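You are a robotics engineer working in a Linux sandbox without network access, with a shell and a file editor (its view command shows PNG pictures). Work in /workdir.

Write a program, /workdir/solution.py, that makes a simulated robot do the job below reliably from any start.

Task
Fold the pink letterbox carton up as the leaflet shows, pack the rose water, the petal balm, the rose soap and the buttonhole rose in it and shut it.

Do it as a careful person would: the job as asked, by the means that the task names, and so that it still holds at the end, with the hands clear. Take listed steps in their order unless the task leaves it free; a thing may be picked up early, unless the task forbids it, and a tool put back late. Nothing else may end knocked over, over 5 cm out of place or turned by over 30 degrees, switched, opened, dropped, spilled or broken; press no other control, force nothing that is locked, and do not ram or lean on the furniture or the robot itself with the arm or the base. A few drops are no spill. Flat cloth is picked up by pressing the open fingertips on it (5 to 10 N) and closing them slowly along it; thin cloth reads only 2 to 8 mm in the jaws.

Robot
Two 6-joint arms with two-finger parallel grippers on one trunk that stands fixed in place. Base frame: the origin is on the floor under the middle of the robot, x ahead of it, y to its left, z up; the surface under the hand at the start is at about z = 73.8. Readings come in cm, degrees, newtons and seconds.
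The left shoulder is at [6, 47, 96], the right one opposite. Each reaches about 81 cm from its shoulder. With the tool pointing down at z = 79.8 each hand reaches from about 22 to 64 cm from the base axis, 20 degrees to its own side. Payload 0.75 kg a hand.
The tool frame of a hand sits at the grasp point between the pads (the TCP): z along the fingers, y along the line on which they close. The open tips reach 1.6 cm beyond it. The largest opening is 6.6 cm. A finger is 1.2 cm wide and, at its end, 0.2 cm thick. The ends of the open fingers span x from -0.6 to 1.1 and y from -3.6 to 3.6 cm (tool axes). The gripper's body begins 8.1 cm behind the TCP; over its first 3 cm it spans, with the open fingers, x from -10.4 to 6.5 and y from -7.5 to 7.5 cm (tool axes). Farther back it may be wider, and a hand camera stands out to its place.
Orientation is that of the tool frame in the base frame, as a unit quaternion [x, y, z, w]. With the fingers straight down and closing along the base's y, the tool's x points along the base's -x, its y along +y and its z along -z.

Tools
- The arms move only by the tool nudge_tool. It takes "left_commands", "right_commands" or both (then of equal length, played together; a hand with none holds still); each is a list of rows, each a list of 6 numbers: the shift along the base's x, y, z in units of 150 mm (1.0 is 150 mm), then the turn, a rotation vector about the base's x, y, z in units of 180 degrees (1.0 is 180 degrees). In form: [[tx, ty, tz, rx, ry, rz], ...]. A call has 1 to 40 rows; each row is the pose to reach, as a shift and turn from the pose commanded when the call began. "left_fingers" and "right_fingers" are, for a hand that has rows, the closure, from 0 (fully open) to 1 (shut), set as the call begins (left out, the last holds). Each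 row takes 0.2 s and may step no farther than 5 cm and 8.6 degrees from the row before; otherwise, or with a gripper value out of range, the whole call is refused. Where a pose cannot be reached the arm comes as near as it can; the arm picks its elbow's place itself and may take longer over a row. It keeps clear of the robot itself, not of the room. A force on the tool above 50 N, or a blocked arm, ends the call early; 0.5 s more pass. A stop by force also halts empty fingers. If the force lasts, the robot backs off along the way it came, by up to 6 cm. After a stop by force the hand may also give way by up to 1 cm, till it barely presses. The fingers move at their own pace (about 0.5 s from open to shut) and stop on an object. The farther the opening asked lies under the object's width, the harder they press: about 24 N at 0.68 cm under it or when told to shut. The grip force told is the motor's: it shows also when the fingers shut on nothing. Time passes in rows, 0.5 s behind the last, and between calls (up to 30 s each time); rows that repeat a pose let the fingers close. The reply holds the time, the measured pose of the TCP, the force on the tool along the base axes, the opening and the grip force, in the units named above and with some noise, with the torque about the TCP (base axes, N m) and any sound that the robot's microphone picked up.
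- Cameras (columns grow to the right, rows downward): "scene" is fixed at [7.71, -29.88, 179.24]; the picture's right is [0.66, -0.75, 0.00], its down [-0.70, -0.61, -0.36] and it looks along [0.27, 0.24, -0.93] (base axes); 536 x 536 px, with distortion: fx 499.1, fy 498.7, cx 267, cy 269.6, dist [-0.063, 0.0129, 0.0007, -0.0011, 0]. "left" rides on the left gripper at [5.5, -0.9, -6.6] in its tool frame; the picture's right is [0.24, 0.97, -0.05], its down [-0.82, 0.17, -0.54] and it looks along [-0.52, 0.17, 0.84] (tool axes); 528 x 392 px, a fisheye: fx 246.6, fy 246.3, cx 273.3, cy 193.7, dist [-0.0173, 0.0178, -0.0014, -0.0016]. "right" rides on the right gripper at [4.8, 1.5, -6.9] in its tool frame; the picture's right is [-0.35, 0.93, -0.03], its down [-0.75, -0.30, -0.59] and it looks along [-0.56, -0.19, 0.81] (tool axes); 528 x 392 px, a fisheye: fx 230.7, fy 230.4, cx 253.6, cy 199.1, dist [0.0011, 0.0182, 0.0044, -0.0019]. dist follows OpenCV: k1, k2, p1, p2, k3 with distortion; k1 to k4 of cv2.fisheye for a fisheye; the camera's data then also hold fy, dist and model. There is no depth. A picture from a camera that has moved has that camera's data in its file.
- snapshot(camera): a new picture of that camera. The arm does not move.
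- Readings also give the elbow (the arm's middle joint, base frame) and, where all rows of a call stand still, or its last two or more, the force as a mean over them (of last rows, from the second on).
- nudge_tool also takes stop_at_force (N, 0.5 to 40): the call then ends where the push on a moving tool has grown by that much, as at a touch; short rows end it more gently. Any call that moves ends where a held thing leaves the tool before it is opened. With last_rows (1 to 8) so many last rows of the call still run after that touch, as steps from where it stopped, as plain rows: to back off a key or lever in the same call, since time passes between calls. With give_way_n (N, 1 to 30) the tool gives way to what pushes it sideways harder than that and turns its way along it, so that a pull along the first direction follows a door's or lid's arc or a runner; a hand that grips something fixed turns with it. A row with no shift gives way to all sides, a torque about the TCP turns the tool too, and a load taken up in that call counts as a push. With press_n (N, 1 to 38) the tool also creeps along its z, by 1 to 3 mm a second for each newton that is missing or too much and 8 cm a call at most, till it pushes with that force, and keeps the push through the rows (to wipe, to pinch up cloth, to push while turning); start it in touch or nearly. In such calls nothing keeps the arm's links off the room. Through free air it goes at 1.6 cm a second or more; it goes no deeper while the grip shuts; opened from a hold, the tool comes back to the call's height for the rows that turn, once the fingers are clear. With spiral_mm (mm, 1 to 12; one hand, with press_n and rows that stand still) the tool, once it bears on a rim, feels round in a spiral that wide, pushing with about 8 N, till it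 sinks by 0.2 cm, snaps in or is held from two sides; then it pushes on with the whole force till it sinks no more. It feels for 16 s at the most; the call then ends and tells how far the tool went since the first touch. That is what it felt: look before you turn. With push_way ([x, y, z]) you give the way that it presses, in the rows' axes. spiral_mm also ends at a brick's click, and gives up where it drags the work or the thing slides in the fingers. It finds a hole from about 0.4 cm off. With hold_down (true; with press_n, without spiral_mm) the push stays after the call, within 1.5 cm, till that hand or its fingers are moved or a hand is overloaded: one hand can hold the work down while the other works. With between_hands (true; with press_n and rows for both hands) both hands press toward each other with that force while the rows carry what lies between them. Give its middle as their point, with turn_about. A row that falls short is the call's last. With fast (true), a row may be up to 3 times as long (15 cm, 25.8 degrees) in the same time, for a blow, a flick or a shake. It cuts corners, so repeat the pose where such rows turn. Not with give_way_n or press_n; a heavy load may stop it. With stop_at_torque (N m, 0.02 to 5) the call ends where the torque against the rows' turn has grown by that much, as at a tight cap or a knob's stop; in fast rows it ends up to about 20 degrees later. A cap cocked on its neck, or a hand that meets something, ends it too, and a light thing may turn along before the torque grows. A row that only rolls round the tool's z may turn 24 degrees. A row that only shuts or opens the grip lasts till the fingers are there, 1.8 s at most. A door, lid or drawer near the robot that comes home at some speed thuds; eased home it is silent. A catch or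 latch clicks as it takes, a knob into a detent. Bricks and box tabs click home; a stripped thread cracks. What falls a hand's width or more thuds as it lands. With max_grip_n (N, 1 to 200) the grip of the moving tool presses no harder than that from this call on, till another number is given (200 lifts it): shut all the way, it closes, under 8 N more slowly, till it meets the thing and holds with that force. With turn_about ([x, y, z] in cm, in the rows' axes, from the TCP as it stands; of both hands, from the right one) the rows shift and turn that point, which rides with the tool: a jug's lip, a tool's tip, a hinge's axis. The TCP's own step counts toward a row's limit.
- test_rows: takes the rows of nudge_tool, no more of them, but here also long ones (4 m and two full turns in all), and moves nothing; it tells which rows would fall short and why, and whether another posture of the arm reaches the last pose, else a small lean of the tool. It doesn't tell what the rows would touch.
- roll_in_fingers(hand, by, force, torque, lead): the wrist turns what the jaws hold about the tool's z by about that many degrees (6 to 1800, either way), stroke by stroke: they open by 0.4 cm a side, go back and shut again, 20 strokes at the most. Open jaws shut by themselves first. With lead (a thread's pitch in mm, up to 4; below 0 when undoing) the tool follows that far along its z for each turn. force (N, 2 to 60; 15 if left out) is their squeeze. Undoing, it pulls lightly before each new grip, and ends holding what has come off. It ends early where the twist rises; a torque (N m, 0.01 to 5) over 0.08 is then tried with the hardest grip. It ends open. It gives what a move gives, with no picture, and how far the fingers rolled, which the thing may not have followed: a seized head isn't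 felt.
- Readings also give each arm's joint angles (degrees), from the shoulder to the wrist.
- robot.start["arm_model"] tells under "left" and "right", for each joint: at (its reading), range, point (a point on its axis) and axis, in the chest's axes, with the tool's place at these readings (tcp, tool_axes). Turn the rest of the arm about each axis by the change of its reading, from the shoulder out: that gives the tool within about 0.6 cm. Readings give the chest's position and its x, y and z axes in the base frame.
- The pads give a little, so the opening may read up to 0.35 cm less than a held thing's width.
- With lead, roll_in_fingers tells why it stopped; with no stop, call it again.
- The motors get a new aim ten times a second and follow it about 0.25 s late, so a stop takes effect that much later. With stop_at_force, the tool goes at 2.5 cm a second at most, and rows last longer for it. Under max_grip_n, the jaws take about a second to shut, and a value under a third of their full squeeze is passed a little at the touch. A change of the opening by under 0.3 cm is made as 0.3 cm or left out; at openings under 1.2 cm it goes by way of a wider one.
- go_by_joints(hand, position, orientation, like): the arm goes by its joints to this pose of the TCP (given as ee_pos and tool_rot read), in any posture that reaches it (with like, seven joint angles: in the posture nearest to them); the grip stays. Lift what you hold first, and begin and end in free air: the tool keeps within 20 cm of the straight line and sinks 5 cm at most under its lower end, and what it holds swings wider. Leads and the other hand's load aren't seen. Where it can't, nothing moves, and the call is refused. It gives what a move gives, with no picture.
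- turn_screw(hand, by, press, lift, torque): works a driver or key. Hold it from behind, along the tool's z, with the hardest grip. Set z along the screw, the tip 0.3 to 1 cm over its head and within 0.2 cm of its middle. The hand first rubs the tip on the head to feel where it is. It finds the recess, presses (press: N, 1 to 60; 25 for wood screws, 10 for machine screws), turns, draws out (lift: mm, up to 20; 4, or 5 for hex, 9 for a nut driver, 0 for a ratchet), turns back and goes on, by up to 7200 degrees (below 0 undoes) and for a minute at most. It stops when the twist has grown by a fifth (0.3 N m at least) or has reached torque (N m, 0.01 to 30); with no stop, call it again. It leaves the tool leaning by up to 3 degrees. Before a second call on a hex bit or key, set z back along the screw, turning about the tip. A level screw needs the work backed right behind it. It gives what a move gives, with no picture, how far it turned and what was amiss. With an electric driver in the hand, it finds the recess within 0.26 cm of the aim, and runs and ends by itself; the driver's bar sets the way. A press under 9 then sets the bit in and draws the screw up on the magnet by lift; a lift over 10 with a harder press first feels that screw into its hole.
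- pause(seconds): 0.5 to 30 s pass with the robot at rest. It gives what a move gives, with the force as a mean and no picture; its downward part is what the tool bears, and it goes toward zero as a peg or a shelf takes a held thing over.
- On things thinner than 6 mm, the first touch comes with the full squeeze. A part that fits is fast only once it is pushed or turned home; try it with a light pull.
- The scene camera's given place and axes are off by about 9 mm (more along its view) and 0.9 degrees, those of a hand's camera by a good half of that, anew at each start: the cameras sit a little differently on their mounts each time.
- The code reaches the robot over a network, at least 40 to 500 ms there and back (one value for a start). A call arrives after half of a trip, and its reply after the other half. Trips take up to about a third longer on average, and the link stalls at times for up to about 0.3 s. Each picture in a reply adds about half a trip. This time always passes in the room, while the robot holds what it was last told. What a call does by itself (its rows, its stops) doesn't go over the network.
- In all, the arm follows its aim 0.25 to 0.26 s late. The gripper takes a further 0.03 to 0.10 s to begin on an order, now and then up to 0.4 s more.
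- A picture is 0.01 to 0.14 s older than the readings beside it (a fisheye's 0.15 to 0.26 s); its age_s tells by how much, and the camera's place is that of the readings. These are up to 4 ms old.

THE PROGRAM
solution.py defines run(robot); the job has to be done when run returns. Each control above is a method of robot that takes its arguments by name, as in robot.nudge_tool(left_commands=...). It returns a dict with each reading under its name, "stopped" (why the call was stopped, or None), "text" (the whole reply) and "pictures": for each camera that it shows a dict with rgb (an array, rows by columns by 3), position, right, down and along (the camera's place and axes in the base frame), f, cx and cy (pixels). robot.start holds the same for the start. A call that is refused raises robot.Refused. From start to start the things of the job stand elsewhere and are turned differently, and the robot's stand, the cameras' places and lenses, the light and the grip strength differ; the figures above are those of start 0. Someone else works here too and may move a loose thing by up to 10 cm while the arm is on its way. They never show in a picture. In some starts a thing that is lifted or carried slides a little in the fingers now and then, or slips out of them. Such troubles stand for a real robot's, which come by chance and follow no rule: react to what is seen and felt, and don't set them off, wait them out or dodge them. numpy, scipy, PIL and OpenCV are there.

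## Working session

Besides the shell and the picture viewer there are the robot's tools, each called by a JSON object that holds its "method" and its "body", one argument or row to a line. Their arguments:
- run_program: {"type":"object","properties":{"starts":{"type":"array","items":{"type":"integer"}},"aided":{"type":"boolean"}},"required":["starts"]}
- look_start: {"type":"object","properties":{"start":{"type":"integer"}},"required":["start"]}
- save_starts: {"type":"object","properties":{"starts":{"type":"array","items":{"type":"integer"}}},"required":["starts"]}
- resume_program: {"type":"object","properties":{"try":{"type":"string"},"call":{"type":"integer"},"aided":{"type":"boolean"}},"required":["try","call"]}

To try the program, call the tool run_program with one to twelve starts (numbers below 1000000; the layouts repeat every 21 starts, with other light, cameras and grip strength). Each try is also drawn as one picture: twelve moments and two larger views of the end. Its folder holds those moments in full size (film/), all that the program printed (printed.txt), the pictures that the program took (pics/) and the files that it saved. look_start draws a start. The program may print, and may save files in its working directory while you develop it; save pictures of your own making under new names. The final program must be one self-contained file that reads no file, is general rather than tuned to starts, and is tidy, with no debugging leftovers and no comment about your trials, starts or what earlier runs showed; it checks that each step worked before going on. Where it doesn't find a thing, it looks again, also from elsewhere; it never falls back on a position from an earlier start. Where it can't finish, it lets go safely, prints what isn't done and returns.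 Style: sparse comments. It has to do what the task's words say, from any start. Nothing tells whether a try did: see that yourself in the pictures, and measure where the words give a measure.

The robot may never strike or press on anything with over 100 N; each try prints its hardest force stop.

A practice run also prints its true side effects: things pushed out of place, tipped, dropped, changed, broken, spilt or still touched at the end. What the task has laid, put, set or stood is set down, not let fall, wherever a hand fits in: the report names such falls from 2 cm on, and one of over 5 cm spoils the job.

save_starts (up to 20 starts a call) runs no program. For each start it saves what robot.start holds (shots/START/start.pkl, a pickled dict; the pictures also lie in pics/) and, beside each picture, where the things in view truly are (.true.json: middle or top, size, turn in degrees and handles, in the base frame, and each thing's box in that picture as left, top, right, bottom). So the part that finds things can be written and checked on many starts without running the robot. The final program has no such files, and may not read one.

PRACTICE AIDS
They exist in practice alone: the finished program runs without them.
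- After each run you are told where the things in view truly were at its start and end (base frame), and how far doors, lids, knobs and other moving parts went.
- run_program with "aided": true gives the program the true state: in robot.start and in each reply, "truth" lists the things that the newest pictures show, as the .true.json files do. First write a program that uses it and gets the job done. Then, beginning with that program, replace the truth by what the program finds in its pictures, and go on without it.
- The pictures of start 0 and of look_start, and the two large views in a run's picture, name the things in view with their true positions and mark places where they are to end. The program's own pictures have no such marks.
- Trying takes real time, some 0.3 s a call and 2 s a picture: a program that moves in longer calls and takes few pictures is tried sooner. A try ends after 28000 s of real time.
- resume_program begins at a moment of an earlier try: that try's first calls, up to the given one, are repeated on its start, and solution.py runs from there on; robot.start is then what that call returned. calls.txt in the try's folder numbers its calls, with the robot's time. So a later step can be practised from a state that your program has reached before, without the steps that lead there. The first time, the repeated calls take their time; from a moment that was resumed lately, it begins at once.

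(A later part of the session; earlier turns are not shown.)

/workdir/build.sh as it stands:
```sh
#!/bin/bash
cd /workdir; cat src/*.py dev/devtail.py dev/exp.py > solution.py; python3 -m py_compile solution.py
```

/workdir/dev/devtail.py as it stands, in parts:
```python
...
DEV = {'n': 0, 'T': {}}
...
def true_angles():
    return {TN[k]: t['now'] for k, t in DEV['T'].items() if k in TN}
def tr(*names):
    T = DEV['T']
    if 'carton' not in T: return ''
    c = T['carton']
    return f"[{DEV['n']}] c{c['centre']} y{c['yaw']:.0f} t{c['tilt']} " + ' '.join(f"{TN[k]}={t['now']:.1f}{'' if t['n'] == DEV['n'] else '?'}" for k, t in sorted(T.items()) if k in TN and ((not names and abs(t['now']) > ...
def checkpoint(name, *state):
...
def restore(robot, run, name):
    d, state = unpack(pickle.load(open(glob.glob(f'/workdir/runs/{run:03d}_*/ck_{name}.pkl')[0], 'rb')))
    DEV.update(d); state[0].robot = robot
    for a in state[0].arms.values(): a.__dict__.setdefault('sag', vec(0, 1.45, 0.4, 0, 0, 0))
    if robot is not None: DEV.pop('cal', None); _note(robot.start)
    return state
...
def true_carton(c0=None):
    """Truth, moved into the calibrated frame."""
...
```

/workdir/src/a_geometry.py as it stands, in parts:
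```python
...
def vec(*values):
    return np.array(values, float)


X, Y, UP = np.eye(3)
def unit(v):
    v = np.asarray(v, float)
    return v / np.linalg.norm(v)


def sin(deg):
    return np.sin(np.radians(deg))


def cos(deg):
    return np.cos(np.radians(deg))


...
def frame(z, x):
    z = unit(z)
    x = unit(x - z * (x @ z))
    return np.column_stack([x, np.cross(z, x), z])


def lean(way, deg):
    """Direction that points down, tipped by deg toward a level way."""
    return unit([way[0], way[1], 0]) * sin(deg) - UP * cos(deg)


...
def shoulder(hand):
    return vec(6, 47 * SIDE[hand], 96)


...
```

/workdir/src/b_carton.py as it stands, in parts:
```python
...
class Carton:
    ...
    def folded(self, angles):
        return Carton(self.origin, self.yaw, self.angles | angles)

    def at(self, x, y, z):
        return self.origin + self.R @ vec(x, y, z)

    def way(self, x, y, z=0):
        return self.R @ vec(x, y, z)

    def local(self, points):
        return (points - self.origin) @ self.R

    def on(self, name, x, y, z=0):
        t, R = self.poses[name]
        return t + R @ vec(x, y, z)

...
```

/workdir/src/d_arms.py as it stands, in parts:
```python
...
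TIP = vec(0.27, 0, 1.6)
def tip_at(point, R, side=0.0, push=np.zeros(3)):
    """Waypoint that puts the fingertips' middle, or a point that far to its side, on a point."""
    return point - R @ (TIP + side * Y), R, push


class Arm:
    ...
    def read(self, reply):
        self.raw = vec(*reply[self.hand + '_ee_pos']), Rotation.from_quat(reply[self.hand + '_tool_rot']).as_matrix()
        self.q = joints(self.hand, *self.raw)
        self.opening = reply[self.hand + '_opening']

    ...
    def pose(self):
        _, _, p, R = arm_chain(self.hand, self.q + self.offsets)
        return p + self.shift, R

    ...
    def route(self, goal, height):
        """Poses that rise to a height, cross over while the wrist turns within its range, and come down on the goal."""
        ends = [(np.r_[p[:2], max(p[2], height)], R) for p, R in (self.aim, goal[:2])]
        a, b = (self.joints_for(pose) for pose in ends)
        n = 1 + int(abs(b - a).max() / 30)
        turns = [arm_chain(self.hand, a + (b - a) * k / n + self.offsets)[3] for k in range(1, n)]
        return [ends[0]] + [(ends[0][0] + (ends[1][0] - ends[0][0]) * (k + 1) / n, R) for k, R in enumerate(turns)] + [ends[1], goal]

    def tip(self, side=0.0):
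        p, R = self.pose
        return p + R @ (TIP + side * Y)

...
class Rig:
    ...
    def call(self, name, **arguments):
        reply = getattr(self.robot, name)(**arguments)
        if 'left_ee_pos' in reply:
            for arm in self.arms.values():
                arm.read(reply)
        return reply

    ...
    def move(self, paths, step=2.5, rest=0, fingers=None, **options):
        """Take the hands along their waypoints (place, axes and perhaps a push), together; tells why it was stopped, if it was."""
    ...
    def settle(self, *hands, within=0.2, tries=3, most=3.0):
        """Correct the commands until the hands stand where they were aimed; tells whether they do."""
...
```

{"method": "resume_program", "body": {
  "try": "032_start14",
  "call": 49,
  "aided": true
}}

```text
start 14: the program ran to its end; ended at 120 s after 19 calls; force stops 0; side effects: giftbox is still touched; picture: runs/034_start14/film.png
truly, at the start (base frame, cm): pink letterbox carton middle [42.5, 0.4, 74.3], turned -178.0 degrees; rose water middle [43.6, 39.8, 75.5], turned 146.0 degrees; pink letterbox carton inside top [42.5, 0.3, 74.5], turned -178.0 degrees; petal balm middle [62.7, 25.8, 75.4], turned -16.0 degrees; rose soap middle [39.6, -45.1, 75.3], turned 66.0 degrees; buttonhole rose middle [39.2, -37.1, 76.2], turned 78.0 degrees; pink letterbox carton right front ear middle [29.3, 10.7, 74.3], turned to -0.0 degrees (shut 90.0, open 0.0); pink letterbox carton front wall middle [42.1, 11.2, 74.3], turned to -0.0 degrees (shut 90.0, open 0.0); pink letterbox carton wall top middle [42.0, 14.2, 74.3], turned to -0.0 degrees (shut 90.0, open 0.0); pink letterbox carton right side middle [29.7, 0.0, 74.3], turned to 0.0 degrees (shut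 90.0, open 0.0); pink letterbox carton inner wall middle [41.9, 17.2, 74.3], turned to -0.0 degrees (shut 90.0, open 0.0); pink letterbox carton right back ear middle [30.1, -10.8, 74.3], turned to 0.0 degrees (shut 90.0, open 0.0); pink letterbox carton right lid wing middle [31.5, -21.4, 74.3], turned to 0.0 degrees (shut 90.0, open 0.0); pink letterbox carton back wall middle [42.9, -10.4, 74.3], turned to -0.0 degrees (shut 90.0, open 0.0); pink letterbox carton lid middle [43.2, -20.7, 74.3], turned to 0.0 degrees (shut 90.0, open 0.0); pink letterbox carton left front ear middle [54.9, 11.6, 74.3], turned to -0.0 degrees (shut 90.0, open 0.0)
truly, at the end (base frame, cm): pink letterbox carton middle [42.8, 0.5, 74.3], turned -178.0 degrees; rose water middle [43.6, 39.8, 75.5], turned 146.0 degrees; pink letterbox carton inside top [42.8, 0.4, 74.5], turned -178.0 degrees; petal balm middle [62.7, 25.8, 75.4], turned -16.0 degrees; rose soap middle [39.6, -45.1, 75.3], turned 66.0 degrees; buttonhole rose middle [39.2, -37.1, 76.2], turned 78.0 degrees; pink letterbox carton right front ear middle [29.7, 10.0, 76.4], turned to 43.0 degrees (shut 90.0, open 0.0); pink letterbox carton back wall middle [43.2, -10.3, 74.3], turned to 0.0 degrees (shut 90.0, open 0.0); pink letterbox carton left side middle [55.6, 1.0, 74.3], turned to 0.0 degrees (shut 90.0, open 0.0); pink letterbox carton right side middle [30.0, 0.0, 74.4], turned to 1.1 degrees (shut 90.0, open 0.0); pink letterbox carton left back ear middle [56.0, -9.7, 74.4], turned to 0.4 degrees (shut 90.0, open 0.0); pink letterbox carton front wall middle [42.4, 11.4, 74.3], turned to 0.0 degrees (shut 90.0, open 0.0); pink letterbox carton wall top middle [42.3, 14.3, 74.3], turned to 0.0 degrees (shut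 90.0, open 0.0); pink letterbox carton inner wall middle [42.2, 17.3, 74.3], turned to 0.0 degrees (shut 90.0, open 0.0); pink letterbox carton right back ear middle [30.4, -10.7, 74.4], turned to 0.4 degrees (shut 90.0, open 0.0); pink letterbox carton lid middle [43.6, -20.6, 74.3], turned to -0.0 degrees (shut 90.0, open 0.0)
truly, parts that move: pink letterbox carton right front ear turns from 90 (shut) to 0 (open) degrees: -0 at the start, -0 to 89.6 on the way, 43 at the end; pink letterbox carton front wall turns from 90 (shut) to 0 (open) degrees: -0 at the start, -0 to -0 on the way, 0 at the end; pink letterbox carton wall top turns from 90 (shut) to 0 (open) degrees: -0 at the start, -0 to -0 on the way, 0 at the end; pink letterbox carton right side turns from 90 (shut) to 0 (open) degrees: 0 at the start, 0 to 1.7 on the way, 1.1 at the end; pink letterbox carton inner wall turns from 90 (shut) to 0 (open) degrees: -0 at the start, -0 to -0 on the way, 0 at the end; pink letterbox carton right back ear turns from 90 (shut) to 0 (open) degrees: 0 at the start, 0 to 0.4 on the way, 0.4 at the end; pink letterbox carton right lid wing turns from 90 (shut) to 0 (open) degrees: 0 at the start, 0 to 0 on the way, 0 at the end; pink letterbox carton back wall turns from 90 (shut) to 0 (open) degrees: -0 at the start, -0 to -0 on the way, 0 at the end
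  touch o6.6 g0.4 d[-0.07 -0.05 -0.04] F[  9. -10.   6.] [53] c[42.7, 0.6, 74.3] y-178 t0 
  grip o6.29 g2.8 d[-0.03 -0.01 -0.04] F[ 11. -11.   4.] [54] c[42.8, 0.6, 74.3] y-178 t0 
  10 o4.99 g0.1 d[-1.19  0.03  1.12] F[-3.  3. -5.] [55] c[42.8, 0.6, 74.3] y-178 t0 
  off o6.6 g0.1 d[0.61 0.02 1.95] F[-4.  9. -6.] [56] c[42.8, 0.6, 74.3] y-178 t0 
  touch o6.6 g0.0 d[ 0.09  0.04 -0.09] F[ 3. -8.  4.] [60] c[42.8, 0.6, 74.3] y-178 t0 
  grip o6.26 g2.3 d[ 0.06  0.07 -0.12] F[  6. -11.   2.] [61] c[42.8, 0.5, 74.3] y-178 t0 
  10 o6.24 g2.2 d[-0.05  0.05 -0.13] F[ 2. -4. -6.] [62] c[42.8, 0.5, 74.3] y-178 t0 front ear+=11.9
  20 o6.24 g1.6 d[-0.09  0.05 -0.16] F[ 0. -4. -6.] [63] c[42.8, 0.5, 74.3] y-178 t0 front ear+=23.8
  30 o4.44 g1.0 d[-0.11  0.16 -0.92] F[-2.  1. -5.] [64] c[42.8, 0.5, 74.3] y-178 t0 front ear+=47.2
  40 o2.09 g0.1 d[ 0.    0.19 -1.13] F[-1.  2. -4.] [65] c[42.8, 0.5, 74.3] y-178 t0 front ear+=67.5
  50 o0.26 g5.9 d[-0.1   0.08 -0.77] F[ 1. -4. -3.] [66] c[42.8, 0.5, 74.3] y-178 t0 front ear+=82.5
  60 o0.34 g3.4 d[-0.03 -0.02 -0.54] F[ 4. -9. -2.] [67] c[42.8, 0.5, 74.3] y-178 t0 front ear+=89.6 side+=1.7
  off o6.6 g0.1 d[-0.29  0.31  2.14] F[-5.  7. -3.] [68] c[42.8, 0.5, 74.3] y-178 t0 front ear+=43.0
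```

```bash
cd /workdir
cat > dev/exp.py <<'E'
def hold(rig,hand,p,R,f=20):
    rig.move({hand:rig.arms[hand].route(tip_at(p+2.5*UP,R),p[2]+9)},fingers={hand:1})
    rig.move({hand:[tip_at(p+0.3*UP,R),tip_at(p+0.2*UP,R,0,-f*UP)]},step=0.7)
def jaws(normal,toward):
    z=unit(toward-normal*(toward@normal))
    return np.column_stack([np.cross(normal,z),normal,z])
def side(rig,hand,s):
    c=true_carton(); A=rig.arms[hand]; sg='+' if s>0 else '-'; ear,wall='front ear'+sg,'side'+sg
    def show(tag): print(f'  {tag} o{A.opening} e{((A.pose[0]-A.aim[0])@c.R).round(1)} F{(vec(*DEV["last"][hand+"_ft_force"])@c.R).round(0)}',tr())
    w=c.way(0,1); e=c.at(13.2*s,-13.8,0)
    R=frame(lean(w,10),c.way(1,0)); f=np.sign(R[:,1]@w)
    T=lambda p,F=0*UP:tip_at(p,R,-3.3*f,F)
    rig.move({hand:A.route(T(e-.6*w+2*UP),83)},fingers={hand:0})
    rig.move({hand:T(e-.6*w+0.6*UP)},step=0.5); rig.settle(hand)
    rig.move({hand:[T(e-.6*w),T(e-.6*w,-4*UP),T(e-.6*w,-4*UP+3*w),T(e,-4*UP+3*w),T(e,-3*UP+6*w)]},step=0.3); show('touch')
    rig.move({hand:T(e,-1*UP+4*w)},fingers={hand:1},max_grip_n=2.5); show('grip')
    def G(a,b,l=4.3,x=13.2,F=0*UP):
        m=c.folded({wall:a,ear:b})
        return tip_at(m.on(ear,x*s,-7.8-l),jaws(f*m.poses[ear][1][:,2],lean(w,12)),0,F)
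    rig.move({hand:[T(e+6*(sin(a)*UP+w*(1-cos(a))),2*w) for a in (10,20,30)]},step=0.4); show('lift')
    rig.move({hand:G(0,70)},step=0.4,rest=5); show('pinch')
    rig.move({hand:G(0,70)},fingers={hand:1},max_grip_n=10)
    for a,b in ((20,70),(40,70),(60,60),(75,40),(85,20),(90,0),(90,-15)):
        rig.move({hand:G(a,b)},step=0.6); show((a,b))
    R=G(90,0)[1]
    def P(a,y=-4,r=4.3,F=0*UP): return tip_at(c.folded({wall:a}).on(wall,(10.15+r)*s,y,-.14),R,-3.3*f,F)
    rig.move({hand:[P(88,-11,3),P(88,-4,3.5)]},fingers={hand:0},step=1); show('slid')
    rig.move({hand:[P(100),P(110),P(120)]},step=0.6); show(120)
    for a,F in ((128,6),(135,12),(140,18)):
        rig.move({hand:P(a,F=F*c.way(-0.5*s,0,-1))},step=0.6); show(a)
    rig.call('pause',seconds=6); show('w')
    rig.move({hand:[P(a) for a in (120,100,80,70)]},step=1); show('off')
def run(robot):
    rig,c=restore(robot,30,'cal')
    hold(rig,'right',c.at(0,6,0),frame(lean(c.way(0,-1),35),c.way(1,0)),25)
    side(rig,'left',1)
    side(rig,'left',-1)
    checkpoint('sides',rig,c)
E
./build.sh
```

```text
(no output)
```

{"method": "resume_program", "body": {
  "try": "030_start14",
  "call": 46,
  "aided": true
}}

```text
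start 14: the program ran to its end; ended at 167 s after 47 calls; force stops 0; side effects: giftbox is still touched; picture: runs/035_start14/film.png
truly, at the start (base frame, cm): pink letterbox carton middle [42.5, 0.4, 74.3], turned -178.0 degrees; rose water middle [43.6, 39.8, 75.5], turned 146.0 degrees; pink letterbox carton inside top [42.5, 0.3, 74.5], turned -178.0 degrees; petal balm middle [62.7, 25.8, 75.4], turned -16.0 degrees; rose soap middle [39.6, -45.1, 75.3], turned 66.0 degrees; buttonhole rose middle [39.2, -37.1, 76.2], turned 78.0 degrees; pink letterbox carton right front ear middle [29.3, 10.7, 74.3], turned to -0.0 degrees (shut 90.0, open 0.0); pink letterbox carton front wall middle [42.1, 11.2, 74.3], turned to -0.0 degrees (shut 90.0, open 0.0); pink letterbox carton wall top middle [42.0, 14.2, 74.3], turned to -0.0 degrees (shut 90.0, open 0.0); pink letterbox carton right side middle [29.7, 0.0, 74.3], turned to 0.0 degrees (shut 90.0, open 0.0); pink letterbox carton inner wall middle [41.9, 17.2, 74.3], turned to -0.0 degrees (shut 90.0, open 0.0); pink letterbox carton right back ear middle [30.1, -10.8, 74.3], turned to 0.0 degrees (shut 90.0, open 0.0); pink letterbox carton right lid wing middle [31.5, -21.4, 74.3], turned to 0.0 degrees (shut 90.0, open 0.0); pink letterbox carton back wall middle [42.9, -10.4, 74.3], turned to -0.0 degrees (shut 90.0, open 0.0); pink letterbox carton lid middle [43.2, -20.7, 74.3], turned to 0.0 degrees (shut 90.0, open 0.0); pink letterbox carton left front ear middle [54.9, 11.6, 74.3], turned to -0.0 degrees (shut 90.0, open 0.0)
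truly, at the end (base frame, cm): pink letterbox carton middle [42.7, 0.4, 74.3], turned -178.0 degrees; rose water middle [43.6, 39.8, 75.5], turned 146.0 degrees; pink letterbox carton inside top [42.7, 0.2, 74.5], turned -178.0 degrees; petal balm middle [62.7, 25.8, 75.4], turned -16.0 degrees; rose soap middle [39.6, -45.1, 75.3], turned 66.0 degrees; buttonhole rose middle [39.2, -37.1, 76.2], turned 78.0 degrees; pink letterbox carton back wall middle [43.0, -10.4, 74.3], turned to 0.0 degrees (shut 90.0, open 0.0); pink letterbox carton left side middle [55.5, 0.8, 74.3], turned to 0.0 degrees (shut 90.0, open 0.0); pink letterbox carton left front ear middle [55.1, 11.6, 74.4], turned to 0.2 degrees (shut 90.0, open 0.0); pink letterbox carton front wall middle [42.3, 11.2, 74.3], turned to -0.0 degrees (shut 90.0, open 0.0); pink letterbox carton left back ear middle [55.8, -9.9, 74.3], turned to 0.0 degrees (shut 90.0, open 0.0); pink letterbox carton right back ear middle [30.2, -10.7, 74.3], turned to 0.0 degrees (shut 90.0, open 0.0); pink letterbox carton wall top middle [42.2, 14.2, 74.3], turned to 0.0 degrees (shut 90.0, open 0.0); pink letterbox carton lid middle [43.3, -20.7, 74.3], turned to -0.0 degrees (shut 90.0, open 0.0); pink letterbox carton right side middle [29.9, 0.0, 74.3], turned to 0.0 degrees (shut 90.0, open 0.0); pink letterbox carton inner wall middle [42.1, 17.2, 74.3], turned to 0.0 degrees (shut 90.0, open 0.0)
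truly, parts that move: pink letterbox carton right front ear turns from 90 (shut) to 0 (open) degrees: -0 at the start, -0 to 0.2 on the way, 0.2 at the end; pink letterbox carton front wall turns from 90 (shut) to 0 (open) degrees: -0 at the start, -0 to -0 on the way, -0 at the end; pink letterbox carton wall top turns from 90 (shut) to 0 (open) degrees: -0 at the start, -0 to -0 on the way, 0 at the end; pink letterbox carton right side turns from 90 (shut) to 0 (open) degrees: 0 at the start, 0 to 0 on the way, 0 at the end; pink letterbox carton inner wall turns from 90 (shut) to 0 (open) degrees: -0 at the start, -0 to -0 on the way, 0 at the end; pink letterbox carton right back ear turns from 90 (shut) to 0 (open) degrees: 0 at the start, 0 to 0 on the way, 0 at the end; pink letterbox carton right lid wing turns from 90 (shut) to 0 (open) degrees: 0 at the start, 0 to 0 on the way, 0 at the end; pink letterbox carton back wall turns from 90 (shut) to 0 (open) degrees: -0 at the start, -0 to -0 on the way, 0 at the end
[ 5. -6.  2.] [57] c[42.6, 0.4, 74.3] y-178 t0 
  (60, 60) o0.0 e[-0.2  0.1  0.2] F[ 5. -7.  2.] [58] c[42.6, 0.4, 74.3] y-178 t0 
  (75, 40) o0.0 e[-0.2 -0.1 -0.1] F[-4.  3. -0.] [59] c[42.6, 0.4, 74.3] y-178 t0 
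  (85, 20) o0.0 e[-0.2 -0.1  0. ] F[ 1. -0.  2.] [60] c[42.6, 0.5, 74.3] y-178 t0 
  (90, 0) o0.0 e[-0.1  0.1  0.3] F[-6.  6. -4.] [61] c[42.6, 0.5, 74.3] y-178 t0 
  (90, -15) o0.0 e[-0.1  0.2  0.3] F[-6.  6. -5.] [62] c[42.6, 0.5, 74.3] y-178 t0 
  slid o6.6 e[ 0. -0.  0.] F[ 5. -8.  1.] [63] c[42.6, 0.5, 74.3] y-178 t0 
  120 o6.6 e[-0.   0.1  0. ] F[ 7. -9.  2.] [64] c[42.6, 0.5, 74.3] y-178 t0 
  128 o6.6 e[-0.2 -0.6 -0.7] F[ 6. -8.  4.] [65] c[42.6, 0.5, 74.3] y-178 t0 
  135 o6.6 e[-0.4 -1.1 -1.4] F[ 6. -7.  3.] [66] c[42.6, 0.5, 74.3] y-178 t0 
  140 o6.6 e[-0.7 -1.7 -2. ] F[ 7. -8.  2.] [67] c[42.6, 0.5, 74.3] y-178 t0 
  w o6.6 e[-0.8 -1.7 -2. ] F[ 6. -6.  3.] [68] c[42.6, 0.5, 74.3] y-178 t0 
  off o6.6 e[-0.1  0.1  0. ] F[-6.  9. -3.] [69] c[42.6, 0.5, 74.3] y-178 t0 
  touch o6.6 e[ 0.2  0.  -0.2] F[ 14. -15.   4.] [75] c[42.6, 0.4, 74.3] y-178 t0 
  grip o6.36 e[ 0.1  0.  -0.2] F[ 14. -15.   2.] [76] c[42.6, 0.4, 74.3] y-178 t0 
  lift o4.15 e[0.1 0.5 0.2] F[-4.  2.  3.] [77] c[42.7, 0.4, 74.3] y-178 t0 
  pinch o0.7 e[ 0.1 -0.1 -0.3] F[-10.   6.  -4.] [78] c[42.7, 0.4, 74.3] y-178 t0 
  (20, 70) o0.0 e[-0.  -0.  -0.3] F[-14.   9.  -3.] [80] c[42.7, 0.4, 74.3] y-178 t0 
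  (40, 70) o0.0 e[ 0.1  0.  -0.3] F[-14.  10.  -2.] [81] c[42.7, 0.4, 74.3] y-178 t0 
  (60, 60) o0.0 e[-0.  -0.  -0.1] F[-12.   8.  -4.] [82] c[42.7, 0.4, 74.3] y-178 t0 
  (75, 40) o0.0 e[-0.1 -0.  -0.1] F[-5.  4. -4.] [83] c[42.7, 0.4, 74.3] y-178 t0 
  (85, 20) o0.0 e[-0.  -0.1 -0. ] F[-6.  4. -3.] [84] c[42.7, 0.4, 74.3] y-178 t0 
  (90, 0) o0.0 e[-0.1 -0.   0. ] F[12. -8.  2.] [85] c[42.7, 0.4, 74.3] y-178 t0 
  (90, -15) o0.0 e[-0.   0.   0.1] F[12. -8.  2.] [86] c[42.7, 0.4, 74.3] y-178 t0 
  slid o6.6 e[ 0. -0. -0.] F[ 11. -11.   1.] [87] c[42.7, 0.4, 74.3] y-178 t0 
  120 o6.6 e[-0.1 -0.1 -0.3] F[-13.  12.  -4.] [88] c[42.7, 0.4, 74.3] y-178 t0 
  128 o6.6 e[ 0.8 -0.  -1.1] F[-10.  10.  -4.] [89] c[42.7, 0.4, 74.3] y-178 t0 
  135 o6.6 e[ 1.5 -0.1 -1.7] F[-9.  8. -2.] [90] c[42.7, 0.4, 74.3] y-178 t0 
  140 o6.6 e[ 2.3 -0.  -2.1] F[-4.  6. -1.] [91] c[42.7, 0.4, 74.3] y-178 t0 
  w o6.6 e[ 2.3  0.  -2.1] F[-4.  3. -1.] [92] c[42.7, 0.4, 74.3] y-178 t0 
  off o6.6 e[ 0.  -0.1 -0. ] F[ 12. -12.   1.] [93] c[42.7, 0.4, 74.3] y-178 t0 
CHECKPOINT sides call 93
```

```bash
cd /workdir && head -8 runs/035_start14/printed.txt; cat > /tmp/c.py <<'E'
import sys; sys.path.insert(0,'/workdir/dev'); from lib import *
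rig,c=restore(None,30,'cal')
for run,ns in ((34,(58,59,60,61,62)),(35,(49,50,51,52,53,72,73,74,75,76,77))):
  for n,name,last,arms,T in log(run):
    DEV['T'].update(T); DEV['n']=n
    if n in ns:
        sent,aim,pose=arms['left']; cc=true_carton()
        print(run,n,last['left_opening'],[cc.local(pose[0]+pose[1]@(TIP+s*Y*last['left_opening']/2)) for s in (1,-1)],(cc.R.T@pose[1])[2],vec(*last['left_ft_force'])@cc.R)
E
python3 /tmp/c.py
```

```text
  touch o6.6 e[ 0.1  0.1 -0.1] F[  4. -10.   6.] [51] c[42.5, 0.5, 74.3] y-178 t0 
  grip o6.26 e[ 0.1  0.  -0.1] F[  5. -12.   3.] [52] c[42.5, 0.5, 74.3] y-178 t0 
  lift o4.61 e[-0.1  0.3  0.4] F[-0.  0. -6.] [53] c[42.5, 0.4, 74.3] y-178 t0 
  pinch o1.61 e[-0.2  0.   0.3] F[-4.  5. -4.] [54] c[42.5, 0.4, 74.3] y-178 t0 
  (20, 70) o0.0 e[-0.2  0.2  0.5] F[ 3. -3. -2.] [56] c[42.5, 0.4, 74.3] y-178 t0 
  (40, 70) o0.0 e[-0.1  0.1  0.1] F[ 5. -6.  2.] [57] c[42.6, 0.4, 74.3] y-178 t0 
  (60, 60) o0.0 e[-0.2  0.1  0.2] F[ 5. -7.  2.] [58] c[42.6, 0.4, 74.3] y-178 t0 
  (75, 40) o0.0 e[-0.2 -0.1 -0.1] F[-4.  3. -0.] [59] c[42.6, 0.4, 74.3] y-178 t0 
34 58 6.6 [array([ 12.33, -14.35,   0.69]), array([12.37, -7.85,  1.85])] [ 0.   -0.18 -0.98] [-0.96  1.14  3.  ]
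34 59 6.6 [array([ 12.47, -14.52,  -0.09]), array([12.5 , -8.02,  1.06])] [ 0.   -0.17 -0.98] [-0.5  -0.08  9.8 ]
34 60 6.6 [array([ 12.49, -13.76,  -0.05]), array([12.48, -7.26,  1.06])] [ 0.   -0.17 -0.99] [ 2.69 -7.71  4.3 ]
34 61 6.26 [array([ 12.46, -13.73,  -0.04]), array([12.46, -7.56,  1.01])] [ 0.   -0.17 -0.99] [  6.3  -11.49   1.5 ]
34 62 6.24 [array([ 12.33, -13.65,   1.15]), array([12.35, -7.5 ,  2.19])] [-0.   -0.17 -0.99] [ 2.   -4.49 -5.8 ]
35 49 6.6 [array([ 13.19, -14.39,   2.24]), array([13.22, -7.89,  3.39])] [-0.   -0.17 -0.98] [-2.05  1.1   3.4 ]
35 50 6.6 [array([ 13.26, -14.39,   0.73]), array([13.33, -7.89,  1.87])] [ 0.   -0.17 -0.98] [-0.71 -0.27  3.4 ]
35 51 6.6 [array([ 13.32, -13.76,  -0.06]), array([13.31, -7.25,  1.06])] [ 0.   -0.17 -0.99] [ 3.76 -9.58  5.5 ]
35 52 6.26 [array([ 13.33, -13.75,  -0.07]), array([13.33, -7.58,  0.98])] [ 0.   -0.17 -0.99] [  5.3  -12.08   3.  ]
35 53 4.61 [array([ 13.08, -11.82,   3.54]), array([13.09, -7.29,  4.38])] [-0.01 -0.18 -0.98] [-0.28  0.31 -6.  ]
35 72 6.6 [array([-13.06, -14.52,   0.41]), array([-13.1 ,  -8.01,   1.49])] [ 0.   -0.16 -0.99] [ 3.38 -2.48 -3.5 ]
35 73 6.6 [array([-13.31, -14.24,   0.85]), array([-13.34,  -7.74,   1.96])] [-0.01 -0.17 -0.99] [14.01 -9.93  1.6 ]
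35 74 6.6 [array([-13.02, -14.49,   0.11]), array([-13.01,  -7.98,   1.19])] [-0.   -0.16 -0.99] [-16.46  10.86  -4.1 ]
35 75 6.6 [array([-13.02, -13.79,  -0.17]), array([-13.04,  -7.28,   0.89])] [-0.   -0.16 -0.99] [ 14.33 -15.36   4.  ]
35 76 6.36 [array([-12.98, -13.77,  -0.16]), array([-13.01,  -7.49,   0.85])] [-0.   -0.16 -0.99] [ 14.1  -15.18   2.4 ]
35 77 4.15 [array([-12.89, -11.5 ,   3.44]), array([-12.93,  -7.41,   4.17])] [-0.01 -0.18 -0.98] [-4.23  1.68  2.8 ]
```

```bash
cd /workdir && cp dev/exp.py dev/exp_side.py && cat > dev/exp.py <<'E'
def hold(rig,hand,p,R,f=20):
    rig.move({hand:rig.arms[hand].route(tip_at(p+2.5*UP,R),p[2]+9)},fingers={hand:1})
    rig.move({hand:[tip_at(p+0.3*UP,R),tip_at(p+0.2*UP,R,0,-f*UP)]},step=0.7)
def trial(rig,hand,s,x,step,ft,grip,first=False):
    c=true_carton(); A=rig.arms[hand]; sg='+' if s>0 else '-'; ear,wall='front ear'+sg,'side'+sg
    w=c.way(0,1); e=c.at(x*s,-13.8,0)
    R=frame(lean(w,10),c.way(1,0)); f=np.sign(R[:,1]@w)
    def show(tag): print(f'  {tag} o{A.opening} d{((A.tip(-f*A.opening/2)-true_carton().on(ear,x*s,-13.8,-.14))@c.R).round(2)} F{(vec(*DEV["last"][hand+"_ft_force"])@c.R).round(0)}',true_angles()[ear],end='')
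    t=np.cross(UP,unit((e-shoulder(hand))*[1,1,0])); t*=np.sign(t@w)
    T=lambda p,F=0*UP:tip_at(p,R,-2.97*f,F)
    rig.move({hand:A.route(T(e-.6*w+2*UP),80 if first else 0)},fingers={hand:0.1},max_grip_n=200)
    rig.move({hand:[T(e-.6*w),T(e-.6*w,-4*UP),T(e-.6*w,-4*UP+3*w),T(e,-4*UP+3*w),T(e,-3*UP+4*w+ft*t)]},step=0.4)
    rig.move({hand:T(e,-1*UP+2*w+ft*t)},fingers={hand:1},max_grip_n=grip); print(s,x,step,ft,grip,end=''); show('grip')
    rig.move({hand:[T(e+6*(sin(a)*UP+w*(1-cos(a))),2*w+ft*t) for a in (7,)]},step=step); show('lift'); print()
    rig.move({hand:T(e-.6*w+0.8*UP)},fingers={hand:0.1})
def run(robot):
    rig,c=restore(robot,30,'cal')
    hold(rig,'right',c.at(0,6,0),frame(lean(c.way(0,-1),35),c.way(1,0)),30)
    checkpoint('held',rig,c)
    for s in (1,-1):
        for k,v in enumerate(((13.2,.35,0,2.5),(12.4,.35,0,2.5),(13.2,.08,0,2.5),(13.2,.35,3,2.5),(13.2,.08,3,2.5),(13.2,.08,3,4),(13.2,.35,3,4))):
            trial(rig,'left',s,*v,k==0)
    print(tr())
E
./build.sh
```

```text
(no output)
```

{"method": "resume_program", "body": {
  "try": "030_start14",
  "call": 46,
  "aided": true
}}

```text
start 14: the program ran to its end; ended at 199 s after 72 calls; force stops 0; side effects: giftbox is still touched; picture: runs/036_start14/film.png
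truly, at the start (base frame, cm): pink letterbox carton middle [42.5, 0.4, 74.3], turned -178.0 degrees; rose water middle [43.6, 39.8, 75.5], turned 146.0 degrees; pink letterbox carton inside top [42.5, 0.3, 74.5], turned -178.0 degrees; petal balm middle [62.7, 25.8, 75.4], turned -16.0 degrees; rose soap middle [39.6, -45.1, 75.3], turned 66.0 degrees; buttonhole rose middle [39.2, -37.1, 76.2], turned 78.0 degrees; pink letterbox carton right front ear middle [29.3, 10.7, 74.3], turned to -0.0 degrees (shut 90.0, open 0.0); pink letterbox carton front wall middle [42.1, 11.2, 74.3], turned to -0.0 degrees (shut 90.0, open 0.0); pink letterbox carton wall top middle [42.0, 14.2, 74.3], turned to -0.0 degrees (shut 90.0, open 0.0); pink letterbox carton right side middle [29.7, 0.0, 74.3], turned to 0.0 degrees (shut 90.0, open 0.0); pink letterbox carton inner wall middle [41.9, 17.2, 74.3], turned to -0.0 degrees (shut 90.0, open 0.0); pink letterbox carton right back ear middle [30.1, -10.8, 74.3], turned to 0.0 degrees (shut 90.0, open 0.0); pink letterbox carton right lid wing middle [31.5, -21.4, 74.3], turned to 0.0 degrees (shut 90.0, open 0.0); pink letterbox carton back wall middle [42.9, -10.4, 74.3], turned to -0.0 degrees (shut 90.0, open 0.0); pink letterbox carton lid middle [43.2, -20.7, 74.3], turned to 0.0 degrees (shut 90.0, open 0.0); pink letterbox carton left front ear middle [54.9, 11.6, 74.3], turned to -0.0 degrees (shut 90.0, open 0.0)
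truly, at the end (base frame, cm): pink letterbox carton middle [42.8, 0.3, 74.3], turned -177.0 degrees; rose water middle [43.6, 39.8, 75.5], turned 146.0 degrees; pink letterbox carton inside top [42.8, 0.2, 74.5], turned -177.0 degrees; petal balm middle [62.7, 25.8, 75.4], turned -16.0 degrees; rose soap middle [39.6, -45.1, 75.3], turned 66.0 degrees; buttonhole rose middle [39.2, -37.1, 76.2], turned 78.0 degrees; pink letterbox carton left front ear middle [54.9, 11.8, 74.4], turned to 0.3 degrees (shut 90.0, open 0.0); pink letterbox carton back wall middle [43.4, -10.5, 74.3], turned to 0.0 degrees (shut 90.0, open 0.0); pink letterbox carton left side middle [55.6, 1.1, 74.3], turned to 0.1 degrees (shut 90.0, open 0.0); pink letterbox carton left back ear middle [56.1, -9.7, 74.3], turned to 0.0 degrees (shut 90.0, open 0.0); pink letterbox carton right back ear middle [30.6, -11.1, 74.3], turned to 0.0 degrees (shut 90.0, open 0.0); pink letterbox carton front wall middle [42.2, 11.2, 74.3], turned to 0.0 degrees (shut 90.0, open 0.0); pink letterbox carton wall top middle [42.0, 14.1, 74.3], turned to -0.0 degrees (shut 90.0, open 0.0); pink letterbox carton lid middle [43.9, -20.8, 74.3], turned to -0.0 degrees (shut 90.0, open 0.0); pink letterbox carton inner wall middle [41.8, 17.1, 74.3], turned to -0.0 degrees (shut 90.0, open 0.0); pink letterbox carton right side middle [30.0, -0.4, 74.3], turned to 0.1 degrees (shut 90.0, open 0.0)
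truly, parts that move: pink letterbox carton right front ear turns from 90 (shut) to 0 (open) degrees: -0 at the start, -0 to 8.6 on the way, -0 at the end; pink letterbox carton front wall turns from 90 (shut) to 0 (open) degrees: -0 at the start, -0 to -0 on the way, 0 at the end; pink letterbox carton wall top turns from 90 (shut) to 0 (open) degrees: -0 at the start, -0 to -0 on the way, -0 at the end; pink letterbox carton right side turns from 90 (shut) to 0 (open) degrees: 0 at the start, 0 to 0.1 on the way, 0.1 at the end; pink letterbox carton inner wall turns from 90 (shut) to 0 (open) degrees: -0 at the start, -0 to -0 on the way, -0 at the end; pink letterbox carton right back ear turns from 90 (shut) to 0 (open) degrees: 0 at the start, 0 to 0 on the way, 0 at the end; pink letterbox carton right lid wing turns from 90 (shut) to 0 (open) degrees: 0 at the start, 0 to 0 on the way, 0 at the end; pink letterbox carton back wall turns from 90 (shut) to 0 (open) degrees: -0 at the start, -0 to -0 on the way, 0 at the end
CHECKPOINT held call 48
1 13.2 0.35 0 2.5  grip o5.95 d[ 0.14  0.03 -0.07] F[ 4. -7.  3.] -0.0  lift o6.02 d[ 0.09  0.04 -0.07] F[-2. -2. -6.] 7.5
1 12.4 0.35 0 2.5  grip o5.62 d[ 0.04  0.05 -0.08] F[  4. -10.   3.] -0.0  lift o5.4 d[ 0.01  0.1  -0.06] F[ 0. -4. -6.] 6.9
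1 13.2 0.08 0 2.5  grip o5.95 d[ 0.08  0.05 -0.07] F[ 2. -5.  3.] -0.0  lift o6.05 d[ 0.06  0.06 -0.05] F[-1. -1. -6.] 7.7
1 13.2 0.35 3 2.5  grip o5.98 d[ 0.07  0.04 -0.05] F[ 0. -8.  2.] 0.0  lift o5.64 d[ 0.1   0.06 -0.03] F[ 0. -6. -5.] 7.7
1 13.2 0.08 3 2.5  grip o6.0 d[ 0.13  0.05 -0.06] F[  3. -10.   2.] 0.1  lift o5.66 d[ 0.12  0.04 -0.06] F[ 1. -7. -7.] 7.9
1 13.2 0.08 3 4  grip o5.71 d[ 0.08  0.07 -0.08] F[ 1. -8.  2.] -0.0  lift o5.5 d[ 0.04  0.06 -0.07] F[ 1. -6. -5.] 8.6
1 13.2 0.35 3 4  grip o5.74 d[ 0.09  0.03 -0.06] F[  4. -10.   2.] -0.0  lift o5.4 d[ 0.08  0.05 -0.06] F[ 0. -6. -6.] 8.0
-1 13.2 0.35 0 2.5  grip o5.95 d[ 0.18 -0.02 -0.19] F[ 10. -11.   4.] 0.0  lift o5.62 d[ 0.19 -0.06 -0.14] F[ 1. -5. -5.] 3.5
-1 12.4 0.35 0 2.5  grip o5.95 d[ 0.13 -0.03 -0.25] F[ 13. -13.   4.] 0.8  lift o5.59 d[ 0.13 -0.04 -0.28] F[-0. -4. -5.] 5.0
-1 13.2 0.08 0 2.5  grip o5.69 d[ 0.11 -0.05 -0.25] F[-3. -0.  2.] 0.6  lift o5.42 d[ 0.13 -0.04 -0.23] F[-7.  2. -4.] 4.6
-1 13.2 0.35 3 2.5  grip o6.02 d[ 0.13 -0.01 -0.27] F[-3. -6. 10.] 0.7  lift o6.0 d[ 0.16 -0.02 -0.24] F[-9. -0. -5.] 4.9
-1 13.2 0.08 3 2.5  grip o6.0 d[ 0.19 -0.   -0.24] F[ 12. -15.   4.] 0.3  lift o6.0 d[ 0.17 -0.02 -0.18] F[ 1. -6. -4.] 6.1
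-1 13.2 0.08 3 4  grip o5.78 d[ 0.13  0.01 -0.25] F[-9. -0. 11.] 0.5  lift o5.57 d[ 0.13 -0.05 -0.24] F[-9. -2. -5.] 4.3
-1 13.2 0.35 3 4  grip o6.05 d[ 0.18 -0.   -0.27] F[-5. -3. 12.] 0.7  lift o5.83 d[ 0.18 -0.03 -0.24] F[-16.   6.  -4.] 6.2
[118] c[42.8, 0.3, 74.3] y-177 t0
```

```bash
cd /workdir && cat > dev/exp.py <<'E'
def hold(rig,hand,p,R,f=20):
    rig.move({hand:rig.arms[hand].route(tip_at(p+2.5*UP,R),p[2]+9)},fingers={hand:1})
    rig.move({hand:[tip_at(p+0.3*UP,R),tip_at(p+0.2*UP,R,0,-f*UP)]},step=0.7)
def jaws(normal,toward):
    z=unit(toward-normal*(toward@normal))
    return np.column_stack([np.cross(normal,z),normal,z])
def side(rig,hand,s):
    c=true_carton(); A=rig.arms[hand]; sg='+' if s>0 else '-'; ear,wall='front ear'+sg,'side'+sg
    def show(tag): print(f'  {tag} o{A.opening} e{((A.pose[0]-A.aim[0])@c.R).round(1)} F{(vec(*DEV["last"][hand+"_ft_force"])@c.R).round(0)}',tr())
    w=c.way(0,1); e=c.at(13.2*s,-13.8,0)
    t=np.cross(UP,unit((e-shoulder(hand))*[1,1,0])); t*=np.sign(t@w)
    R=frame(lean(w,10),c.way(1,0)); f=np.sign(R[:,1]@w)
    T=lambda p,F=0*UP:tip_at(p,R,-2.97*f,F)
    rig.move({hand:A.route(T(e-.6*w+2*UP),83)},fingers={hand:0.1},max_grip_n=200)
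    rig.move({hand:[T(e-.6*w),T(e-.6*w,-4*UP),T(e-.6*w,-4*UP+3*w),T(e,-4*UP+3*w),T(e,-3*UP+4*w+3*t)]},step=0.4)
    rig.move({hand:[T(e,-UP+2*w+3*t)]*2+[T(e+6*(sin(a)*UP+w*(1-cos(a))),2*w+3*t) for a in (10,20)]},step=0.15,fingers={hand:1},max_grip_n=3.5); show('lift')
    def G(a,b,l=4.3,x=13.2,F=0*UP):
        m=c.folded({wall:a,ear:b})
        return tip_at(m.on(ear,x*s,-7.8-l),jaws(f*m.poses[ear][1][:,2],lean(w,12)),0,F)
    rig.move({hand:[T(e+3*UP+0.8*w,2*w+2*t),G(0,70)]},step=0.3,rest=5); show('pinch')
    rig.move({hand:G(0,70)},fingers={hand:1},max_grip_n=10)
    if true_angles()[ear]<40: return
    for a,b in ((20,70),(40,70),(60,60),(75,40),(90,0),(90,-15)):
        rig.move({hand:G(a,b)},step=0.6); show((a,b))
    R=G(90,0)[1]
    def P(a,y=-4,r=4.3,F=0*UP): return tip_at(c.folded({wall:a}).on(wall,(10.15+r)*s,y,-.14),R,-3.3*f,F)
    rig.move({hand:[P(88,-11,3),P(88,-4,3.5)]},fingers={hand:0},step=1); show('slid')
    rig.move({hand:[P(100),P(110),P(120)]},step=0.6); show(120)
    for a,F in ((128,6),(135,12),(140,18)):
        rig.move({hand:P(a,F=F*c.way(-0.5*s,0,-1))},step=0.6); show(a)
    rig.call('pause',seconds=6); show('w')
    rig.move({hand:[P(a) for a in (120,100,80,70)]},step=1); show('off')
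def run(robot):
    rig,c=restore(robot,36,'held')
    side(rig,'left',1)
    side(rig,'left',-1)
    checkpoint('sides',rig,c)
E
./build.sh
```

```text
(no output)
```

{"method": "resume_program", "body": {
  "try": "036_start14",
  "call": 48,
  "aided": true
}}

```text
start 14: the program ran to its end; ended at 116 s after 10 calls; force stops 0; side effects: giftbox is still touched; picture: runs/037_start14/film.png
truly, at the start (base frame, cm): pink letterbox carton middle [42.5, 0.4, 74.3], turned -178.0 degrees; rose water middle [43.6, 39.8, 75.5], turned 146.0 degrees; pink letterbox carton inside top [42.5, 0.3, 74.5], turned -178.0 degrees; petal balm middle [62.7, 25.8, 75.4], turned -16.0 degrees; rose soap middle [39.6, -45.1, 75.3], turned 66.0 degrees; buttonhole rose middle [39.2, -37.1, 76.2], turned 78.0 degrees; pink letterbox carton right front ear middle [29.3, 10.7, 74.3], turned to -0.0 degrees (shut 90.0, open 0.0); pink letterbox carton front wall middle [42.1, 11.2, 74.3], turned to -0.0 degrees (shut 90.0, open 0.0); pink letterbox carton wall top middle [42.0, 14.2, 74.3], turned to -0.0 degrees (shut 90.0, open 0.0); pink letterbox carton right side middle [29.7, 0.0, 74.3], turned to 0.0 degrees (shut 90.0, open 0.0); pink letterbox carton inner wall middle [41.9, 17.2, 74.3], turned to -0.0 degrees (shut 90.0, open 0.0); pink letterbox carton right back ear middle [30.1, -10.8, 74.3], turned to 0.0 degrees (shut 90.0, open 0.0); pink letterbox carton right lid wing middle [31.5, -21.4, 74.3], turned to 0.0 degrees (shut 90.0, open 0.0); pink letterbox carton back wall middle [42.9, -10.4, 74.3], turned to -0.0 degrees (shut 90.0, open 0.0); pink letterbox carton lid middle [43.2, -20.7, 74.3], turned to 0.0 degrees (shut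 90.0, open 0.0); pink letterbox carton left front ear middle [54.9, 11.6, 74.3], turned to -0.0 degrees (shut 90.0, open 0.0)
truly, at the end (base frame, cm): pink letterbox carton middle [42.9, 0.2, 74.3], turned -177.0 degrees; rose water middle [43.6, 39.8, 75.5], turned 146.0 degrees; pink letterbox carton inside top [42.9, 0.0, 74.5], turned -177.0 degrees; petal balm middle [62.7, 25.8, 75.4], turned -16.0 degrees; rose soap middle [39.6, -45.1, 75.3], turned 66.0 degrees; buttonhole rose middle [39.2, -37.1, 76.2], turned 78.0 degrees; pink letterbox carton back wall middle [43.5, -10.6, 74.3], turned to 0.0 degrees (shut 90.0, open 0.0); pink letterbox carton left front ear middle [55.0, 11.7, 74.8], turned to 8.5 degrees (shut 90.0, open 0.0); pink letterbox carton left side middle [55.7, 1.0, 74.3], turned to 0.0 degrees (shut 90.0, open 0.0); pink letterbox carton left back ear middle [56.3, -9.8, 74.3], turned to 0.1 degrees (shut 90.0, open 0.0); pink letterbox carton right back ear middle [30.8, -11.3, 74.4], turned to 0.1 degrees (shut 90.0, open 0.0); pink letterbox carton lid middle [44.2, -20.9, 74.3], turned to -0.0 degrees (shut 90.0, open 0.0); pink letterbox carton front wall middle [42.2, 11.0, 74.3], turned to 0.1 degrees (shut 90.0, open 0.0); pink letterbox carton wall top middle [42.1, 14.0, 74.3], turned to 0.0 degrees (shut 90.0, open 0.0); pink letterbox carton right side middle [30.1, -0.6, 74.3], turned to 0.2 degrees (shut 90.0, open 0.0); pink letterbox carton inner wall middle [41.9, 16.9, 74.3], turned to 0.0 degrees (shut 90.0, open 0.0)
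truly, parts that move: pink letterbox carton right front ear turns from 90 (shut) to 0 (open) degrees: -0 at the start, -0 to 39.5 on the way, 39.5 at the end; pink letterbox carton front wall turns from 90 (shut) to 0 (open) degrees: -0 at the start, -0 to 0.1 on the way, 0.1 at the end; pink letterbox carton wall top turns from 90 (shut) to 0 (open) degrees: -0 at the start, -0 to -0 on the way, 0 at the end; pink letterbox carton right side turns from 90 (shut) to 0 (open) degrees: 0 at the start, 0 to 0.2 on the way, 0.2 at the end; pink letterbox carton inner wall turns from 90 (shut) to 0 (open) degrees: -0 at the start, -0 to -0 on the way, 0 at the end; pink letterbox carton right back ear turns from 90 (shut) to 0 (open) degrees: 0 at the start, 0 to 0.1 on the way, 0.1 at the end; pink letterbox carton right lid wing turns from 90 (shut) to 0 (open) degrees: 0 at the start, 0 to 0 on the way, 0 at the end; pink letterbox carton back wall turns from 90 (shut) to 0 (open) degrees: -0 at the start, -0 to 0.1 on the way, 0 at the end
  lift o5.64 e[0.3 0.1 0.1] F[ 2. -6. -5.] [51] c[42.6, 0.5, 74.3] y-177 t0 front ear+=22.1
  pinch o5.33 e[ 0.2 -0.3  0.3] F[ 0. -4.  3.] [52] c[42.7, 0.4, 74.3] y-177 t0 front ear+=37.4
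  lift o6.0 e[ 0.1 -0.1 -0.3] F[-4. -3. -3.] [56] c[42.9, 0.2, 74.3] y-176 t0 front ear-=18.8 front ear+=39.5?
  pinch o3.5 e[ 0.1 -0.1 -0.5] F[-16.  10.  -4.] [57] c[42.9, 0.2, 74.3] y-177 t0 front ear-=8.5 front ear+=39.5?
CHECKPOINT sides call 58
```

```bash
cd /workdir && python3 - <<'E'
s=open('dev/exp.py').read()
a=s.index("    R=frame(lean(w,10)"); b=s.index("    def G(")
s=s[:a]+'''    RR=lambda b:frame(lean(w,b),c.way(1,0)); f=np.sign(RR(0)[:,1]@w)
    T=lambda p,F=0*UP,b=10:tip_at(p,RR(b),-2.97*f,F)
    rig.move({hand:A.route(T(e-.6*w+2*UP),83)},fingers={hand:0.1},max_grip_n=200)
    rig.move({hand:[T(e-.6*w),T(e-.6*w,-4*UP),T(e-.6*w,-4*UP+3*w),T(e,-4*UP+3*w),T(e,-3*UP+4*w+2*t)]},step=0.4)
    rig.move({hand:[T(e,-UP+2*w+2*t)]*2+[T(e+6*(sin(a)*UP+w*(1-cos(a))),2*w+2*t,b) for a,b in ((10,10),(18,16),(26,23),(34,28))]},step=0.2,rest=12,fingers={hand:1},max_grip_n=3.5); show('lift')
'''+s[b:]
s=s.replace("rig.move({hand:[T(e+3*UP+0.8*w,2*w+2*t),G(0,70)]},step=0.3,rest=5); show('pinch')","rig.move({hand:[G(0,70)]},step=0.3,rest=3); show('pinch')")
open('dev/exp.py','w').write(s)
E
./build.sh
```

```text
(no output)
```

{"method": "resume_program", "body": {
  "try": "036_start14",
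  "call": 48,
  "aided": true
}}

```text
start 14: the program ran to its end; ended at 121 s after 10 calls; force stops 0; side effects: giftbox is still touched; picture: runs/038_start14/film.png
truly, at the start (base frame, cm): pink letterbox carton middle [42.5, 0.4, 74.3], turned -178.0 degrees; rose water middle [43.6, 39.8, 75.5], turned 146.0 degrees; pink letterbox carton inside top [42.5, 0.3, 74.5], turned -178.0 degrees; petal balm middle [62.7, 25.8, 75.4], turned -16.0 degrees; rose soap middle [39.6, -45.1, 75.3], turned 66.0 degrees; buttonhole rose middle [39.2, -37.1, 76.2], turned 78.0 degrees; pink letterbox carton right front ear middle [29.3, 10.7, 74.3], turned to -0.0 degrees (shut 90.0, open 0.0); pink letterbox carton front wall middle [42.1, 11.2, 74.3], turned to -0.0 degrees (shut 90.0, open 0.0); pink letterbox carton wall top middle [42.0, 14.2, 74.3], turned to -0.0 degrees (shut 90.0, open 0.0); pink letterbox carton right side middle [29.7, 0.0, 74.3], turned to 0.0 degrees (shut 90.0, open 0.0); pink letterbox carton inner wall middle [41.9, 17.2, 74.3], turned to -0.0 degrees (shut 90.0, open 0.0); pink letterbox carton right back ear middle [30.1, -10.8, 74.3], turned to 0.0 degrees (shut 90.0, open 0.0); pink letterbox carton right lid wing middle [31.5, -21.4, 74.3], turned to 0.0 degrees (shut 90.0, open 0.0); pink letterbox carton back wall middle [42.9, -10.4, 74.3], turned to -0.0 degrees (shut 90.0, open 0.0); pink letterbox carton lid middle [43.2, -20.7, 74.3], turned to 0.0 degrees (shut 90.0, open 0.0); pink letterbox carton left front ear middle [54.9, 11.6, 74.3], turned to -0.0 degrees (shut 90.0, open 0.0)
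truly, at the end (base frame, cm): pink letterbox carton middle [42.8, 0.4, 74.3], turned -178.0 degrees; rose water middle [43.6, 39.8, 75.5], turned 146.0 degrees; pink letterbox carton inside top [42.8, 0.3, 74.5], turned -178.0 degrees; petal balm middle [62.7, 25.8, 75.4], turned -16.0 degrees; rose soap middle [39.6, -45.1, 75.3], turned 66.0 degrees; buttonhole rose middle [39.2, -37.1, 76.2], turned 78.0 degrees; pink letterbox carton back wall middle [43.1, -10.4, 74.3], turned to 0.0 degrees (shut 90.0, open 0.0); pink letterbox carton left front ear middle [55.2, 11.3, 75.7], turned to 27.0 degrees (shut 90.0, open 0.0); pink letterbox carton left side middle [55.6, 0.9, 74.3], turned to 0.0 degrees (shut 90.0, open 0.0); pink letterbox carton left back ear middle [55.9, -9.9, 74.3], turned to 0.0 degrees (shut 90.0, open 0.0); pink letterbox carton right back ear middle [30.3, -10.8, 74.3], turned to 0.0 degrees (shut 90.0, open 0.0); pink letterbox carton lid middle [43.5, -20.7, 74.3], turned to -0.0 degrees (shut 90.0, open 0.0); pink letterbox carton front wall middle [42.4, 11.2, 74.3], turned to 0.0 degrees (shut 90.0, open 0.0); pink letterbox carton wall top middle [42.3, 14.2, 74.3], turned to -0.0 degrees (shut 90.0, open 0.0); pink letterbox carton right side middle [30.0, 0.0, 74.3], turned to 0.0 degrees (shut 90.0, open 0.0); pink letterbox carton inner wall middle [42.2, 17.2, 74.3], turned to -0.0 degrees (shut 90.0, open 0.0)
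truly, parts that move: pink letterbox carton right front ear turns from 90 (shut) to 0 (open) degrees: -0 at the start, -0 to 28.1 on the way, 28.1 at the end; pink letterbox carton front wall turns from 90 (shut) to 0 (open) degrees: -0 at the start, -0 to -0 on the way, 0 at the end; pink letterbox carton wall top turns from 90 (shut) to 0 (open) degrees: -0 at the start, -0 to -0 on the way, -0 at the end; pink letterbox carton right side turns from 90 (shut) to 0 (open) degrees: 0 at the start, 0 to 0 on the way, 0 at the end; pink letterbox carton inner wall turns from 90 (shut) to 0 (open) degrees: -0 at the start, -0 to -0 on the way, -0 at the end; pink letterbox carton right back ear turns from 90 (shut) to 0 (open) degrees: 0 at the start, 0 to 0 on the way, 0 at the end; pink letterbox carton right lid wing turns from 90 (shut) to 0 (open) degrees: 0 at the start, 0 to 0 on the way, 0 at the end; pink letterbox carton back wall turns from 90 (shut) to 0 (open) degrees: -0 at the start, -0 to -0 on the way, 0 at the end
  lift o0.0 e[0.2 0.3 0.8] F[ 1.  0. -2.] [51] c[42.6, 0.5, 74.3] y-177 t0 front ear+=28.1
  pinch o0.0 e[-0.1  0.1  0.1] F[ 5. -6.  2.] [52] c[42.6, 0.5, 74.3] y-177 t0 front ear+=28.1
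  lift o1.44 e[-0.1  0.   0.6] F[-2. -3.  2.] [56] c[42.8, 0.4, 74.3] y-178 t0 front ear-=58.8 front ear+=28.1?
  pinch o0.0 e[ 0.  -0.1 -0.2] F[12. -9.  1.] [57] c[42.8, 0.4, 74.3] y-178 t0 front ear-=27.0 front ear+=28.1?
CHECKPOINT sides call 58
```

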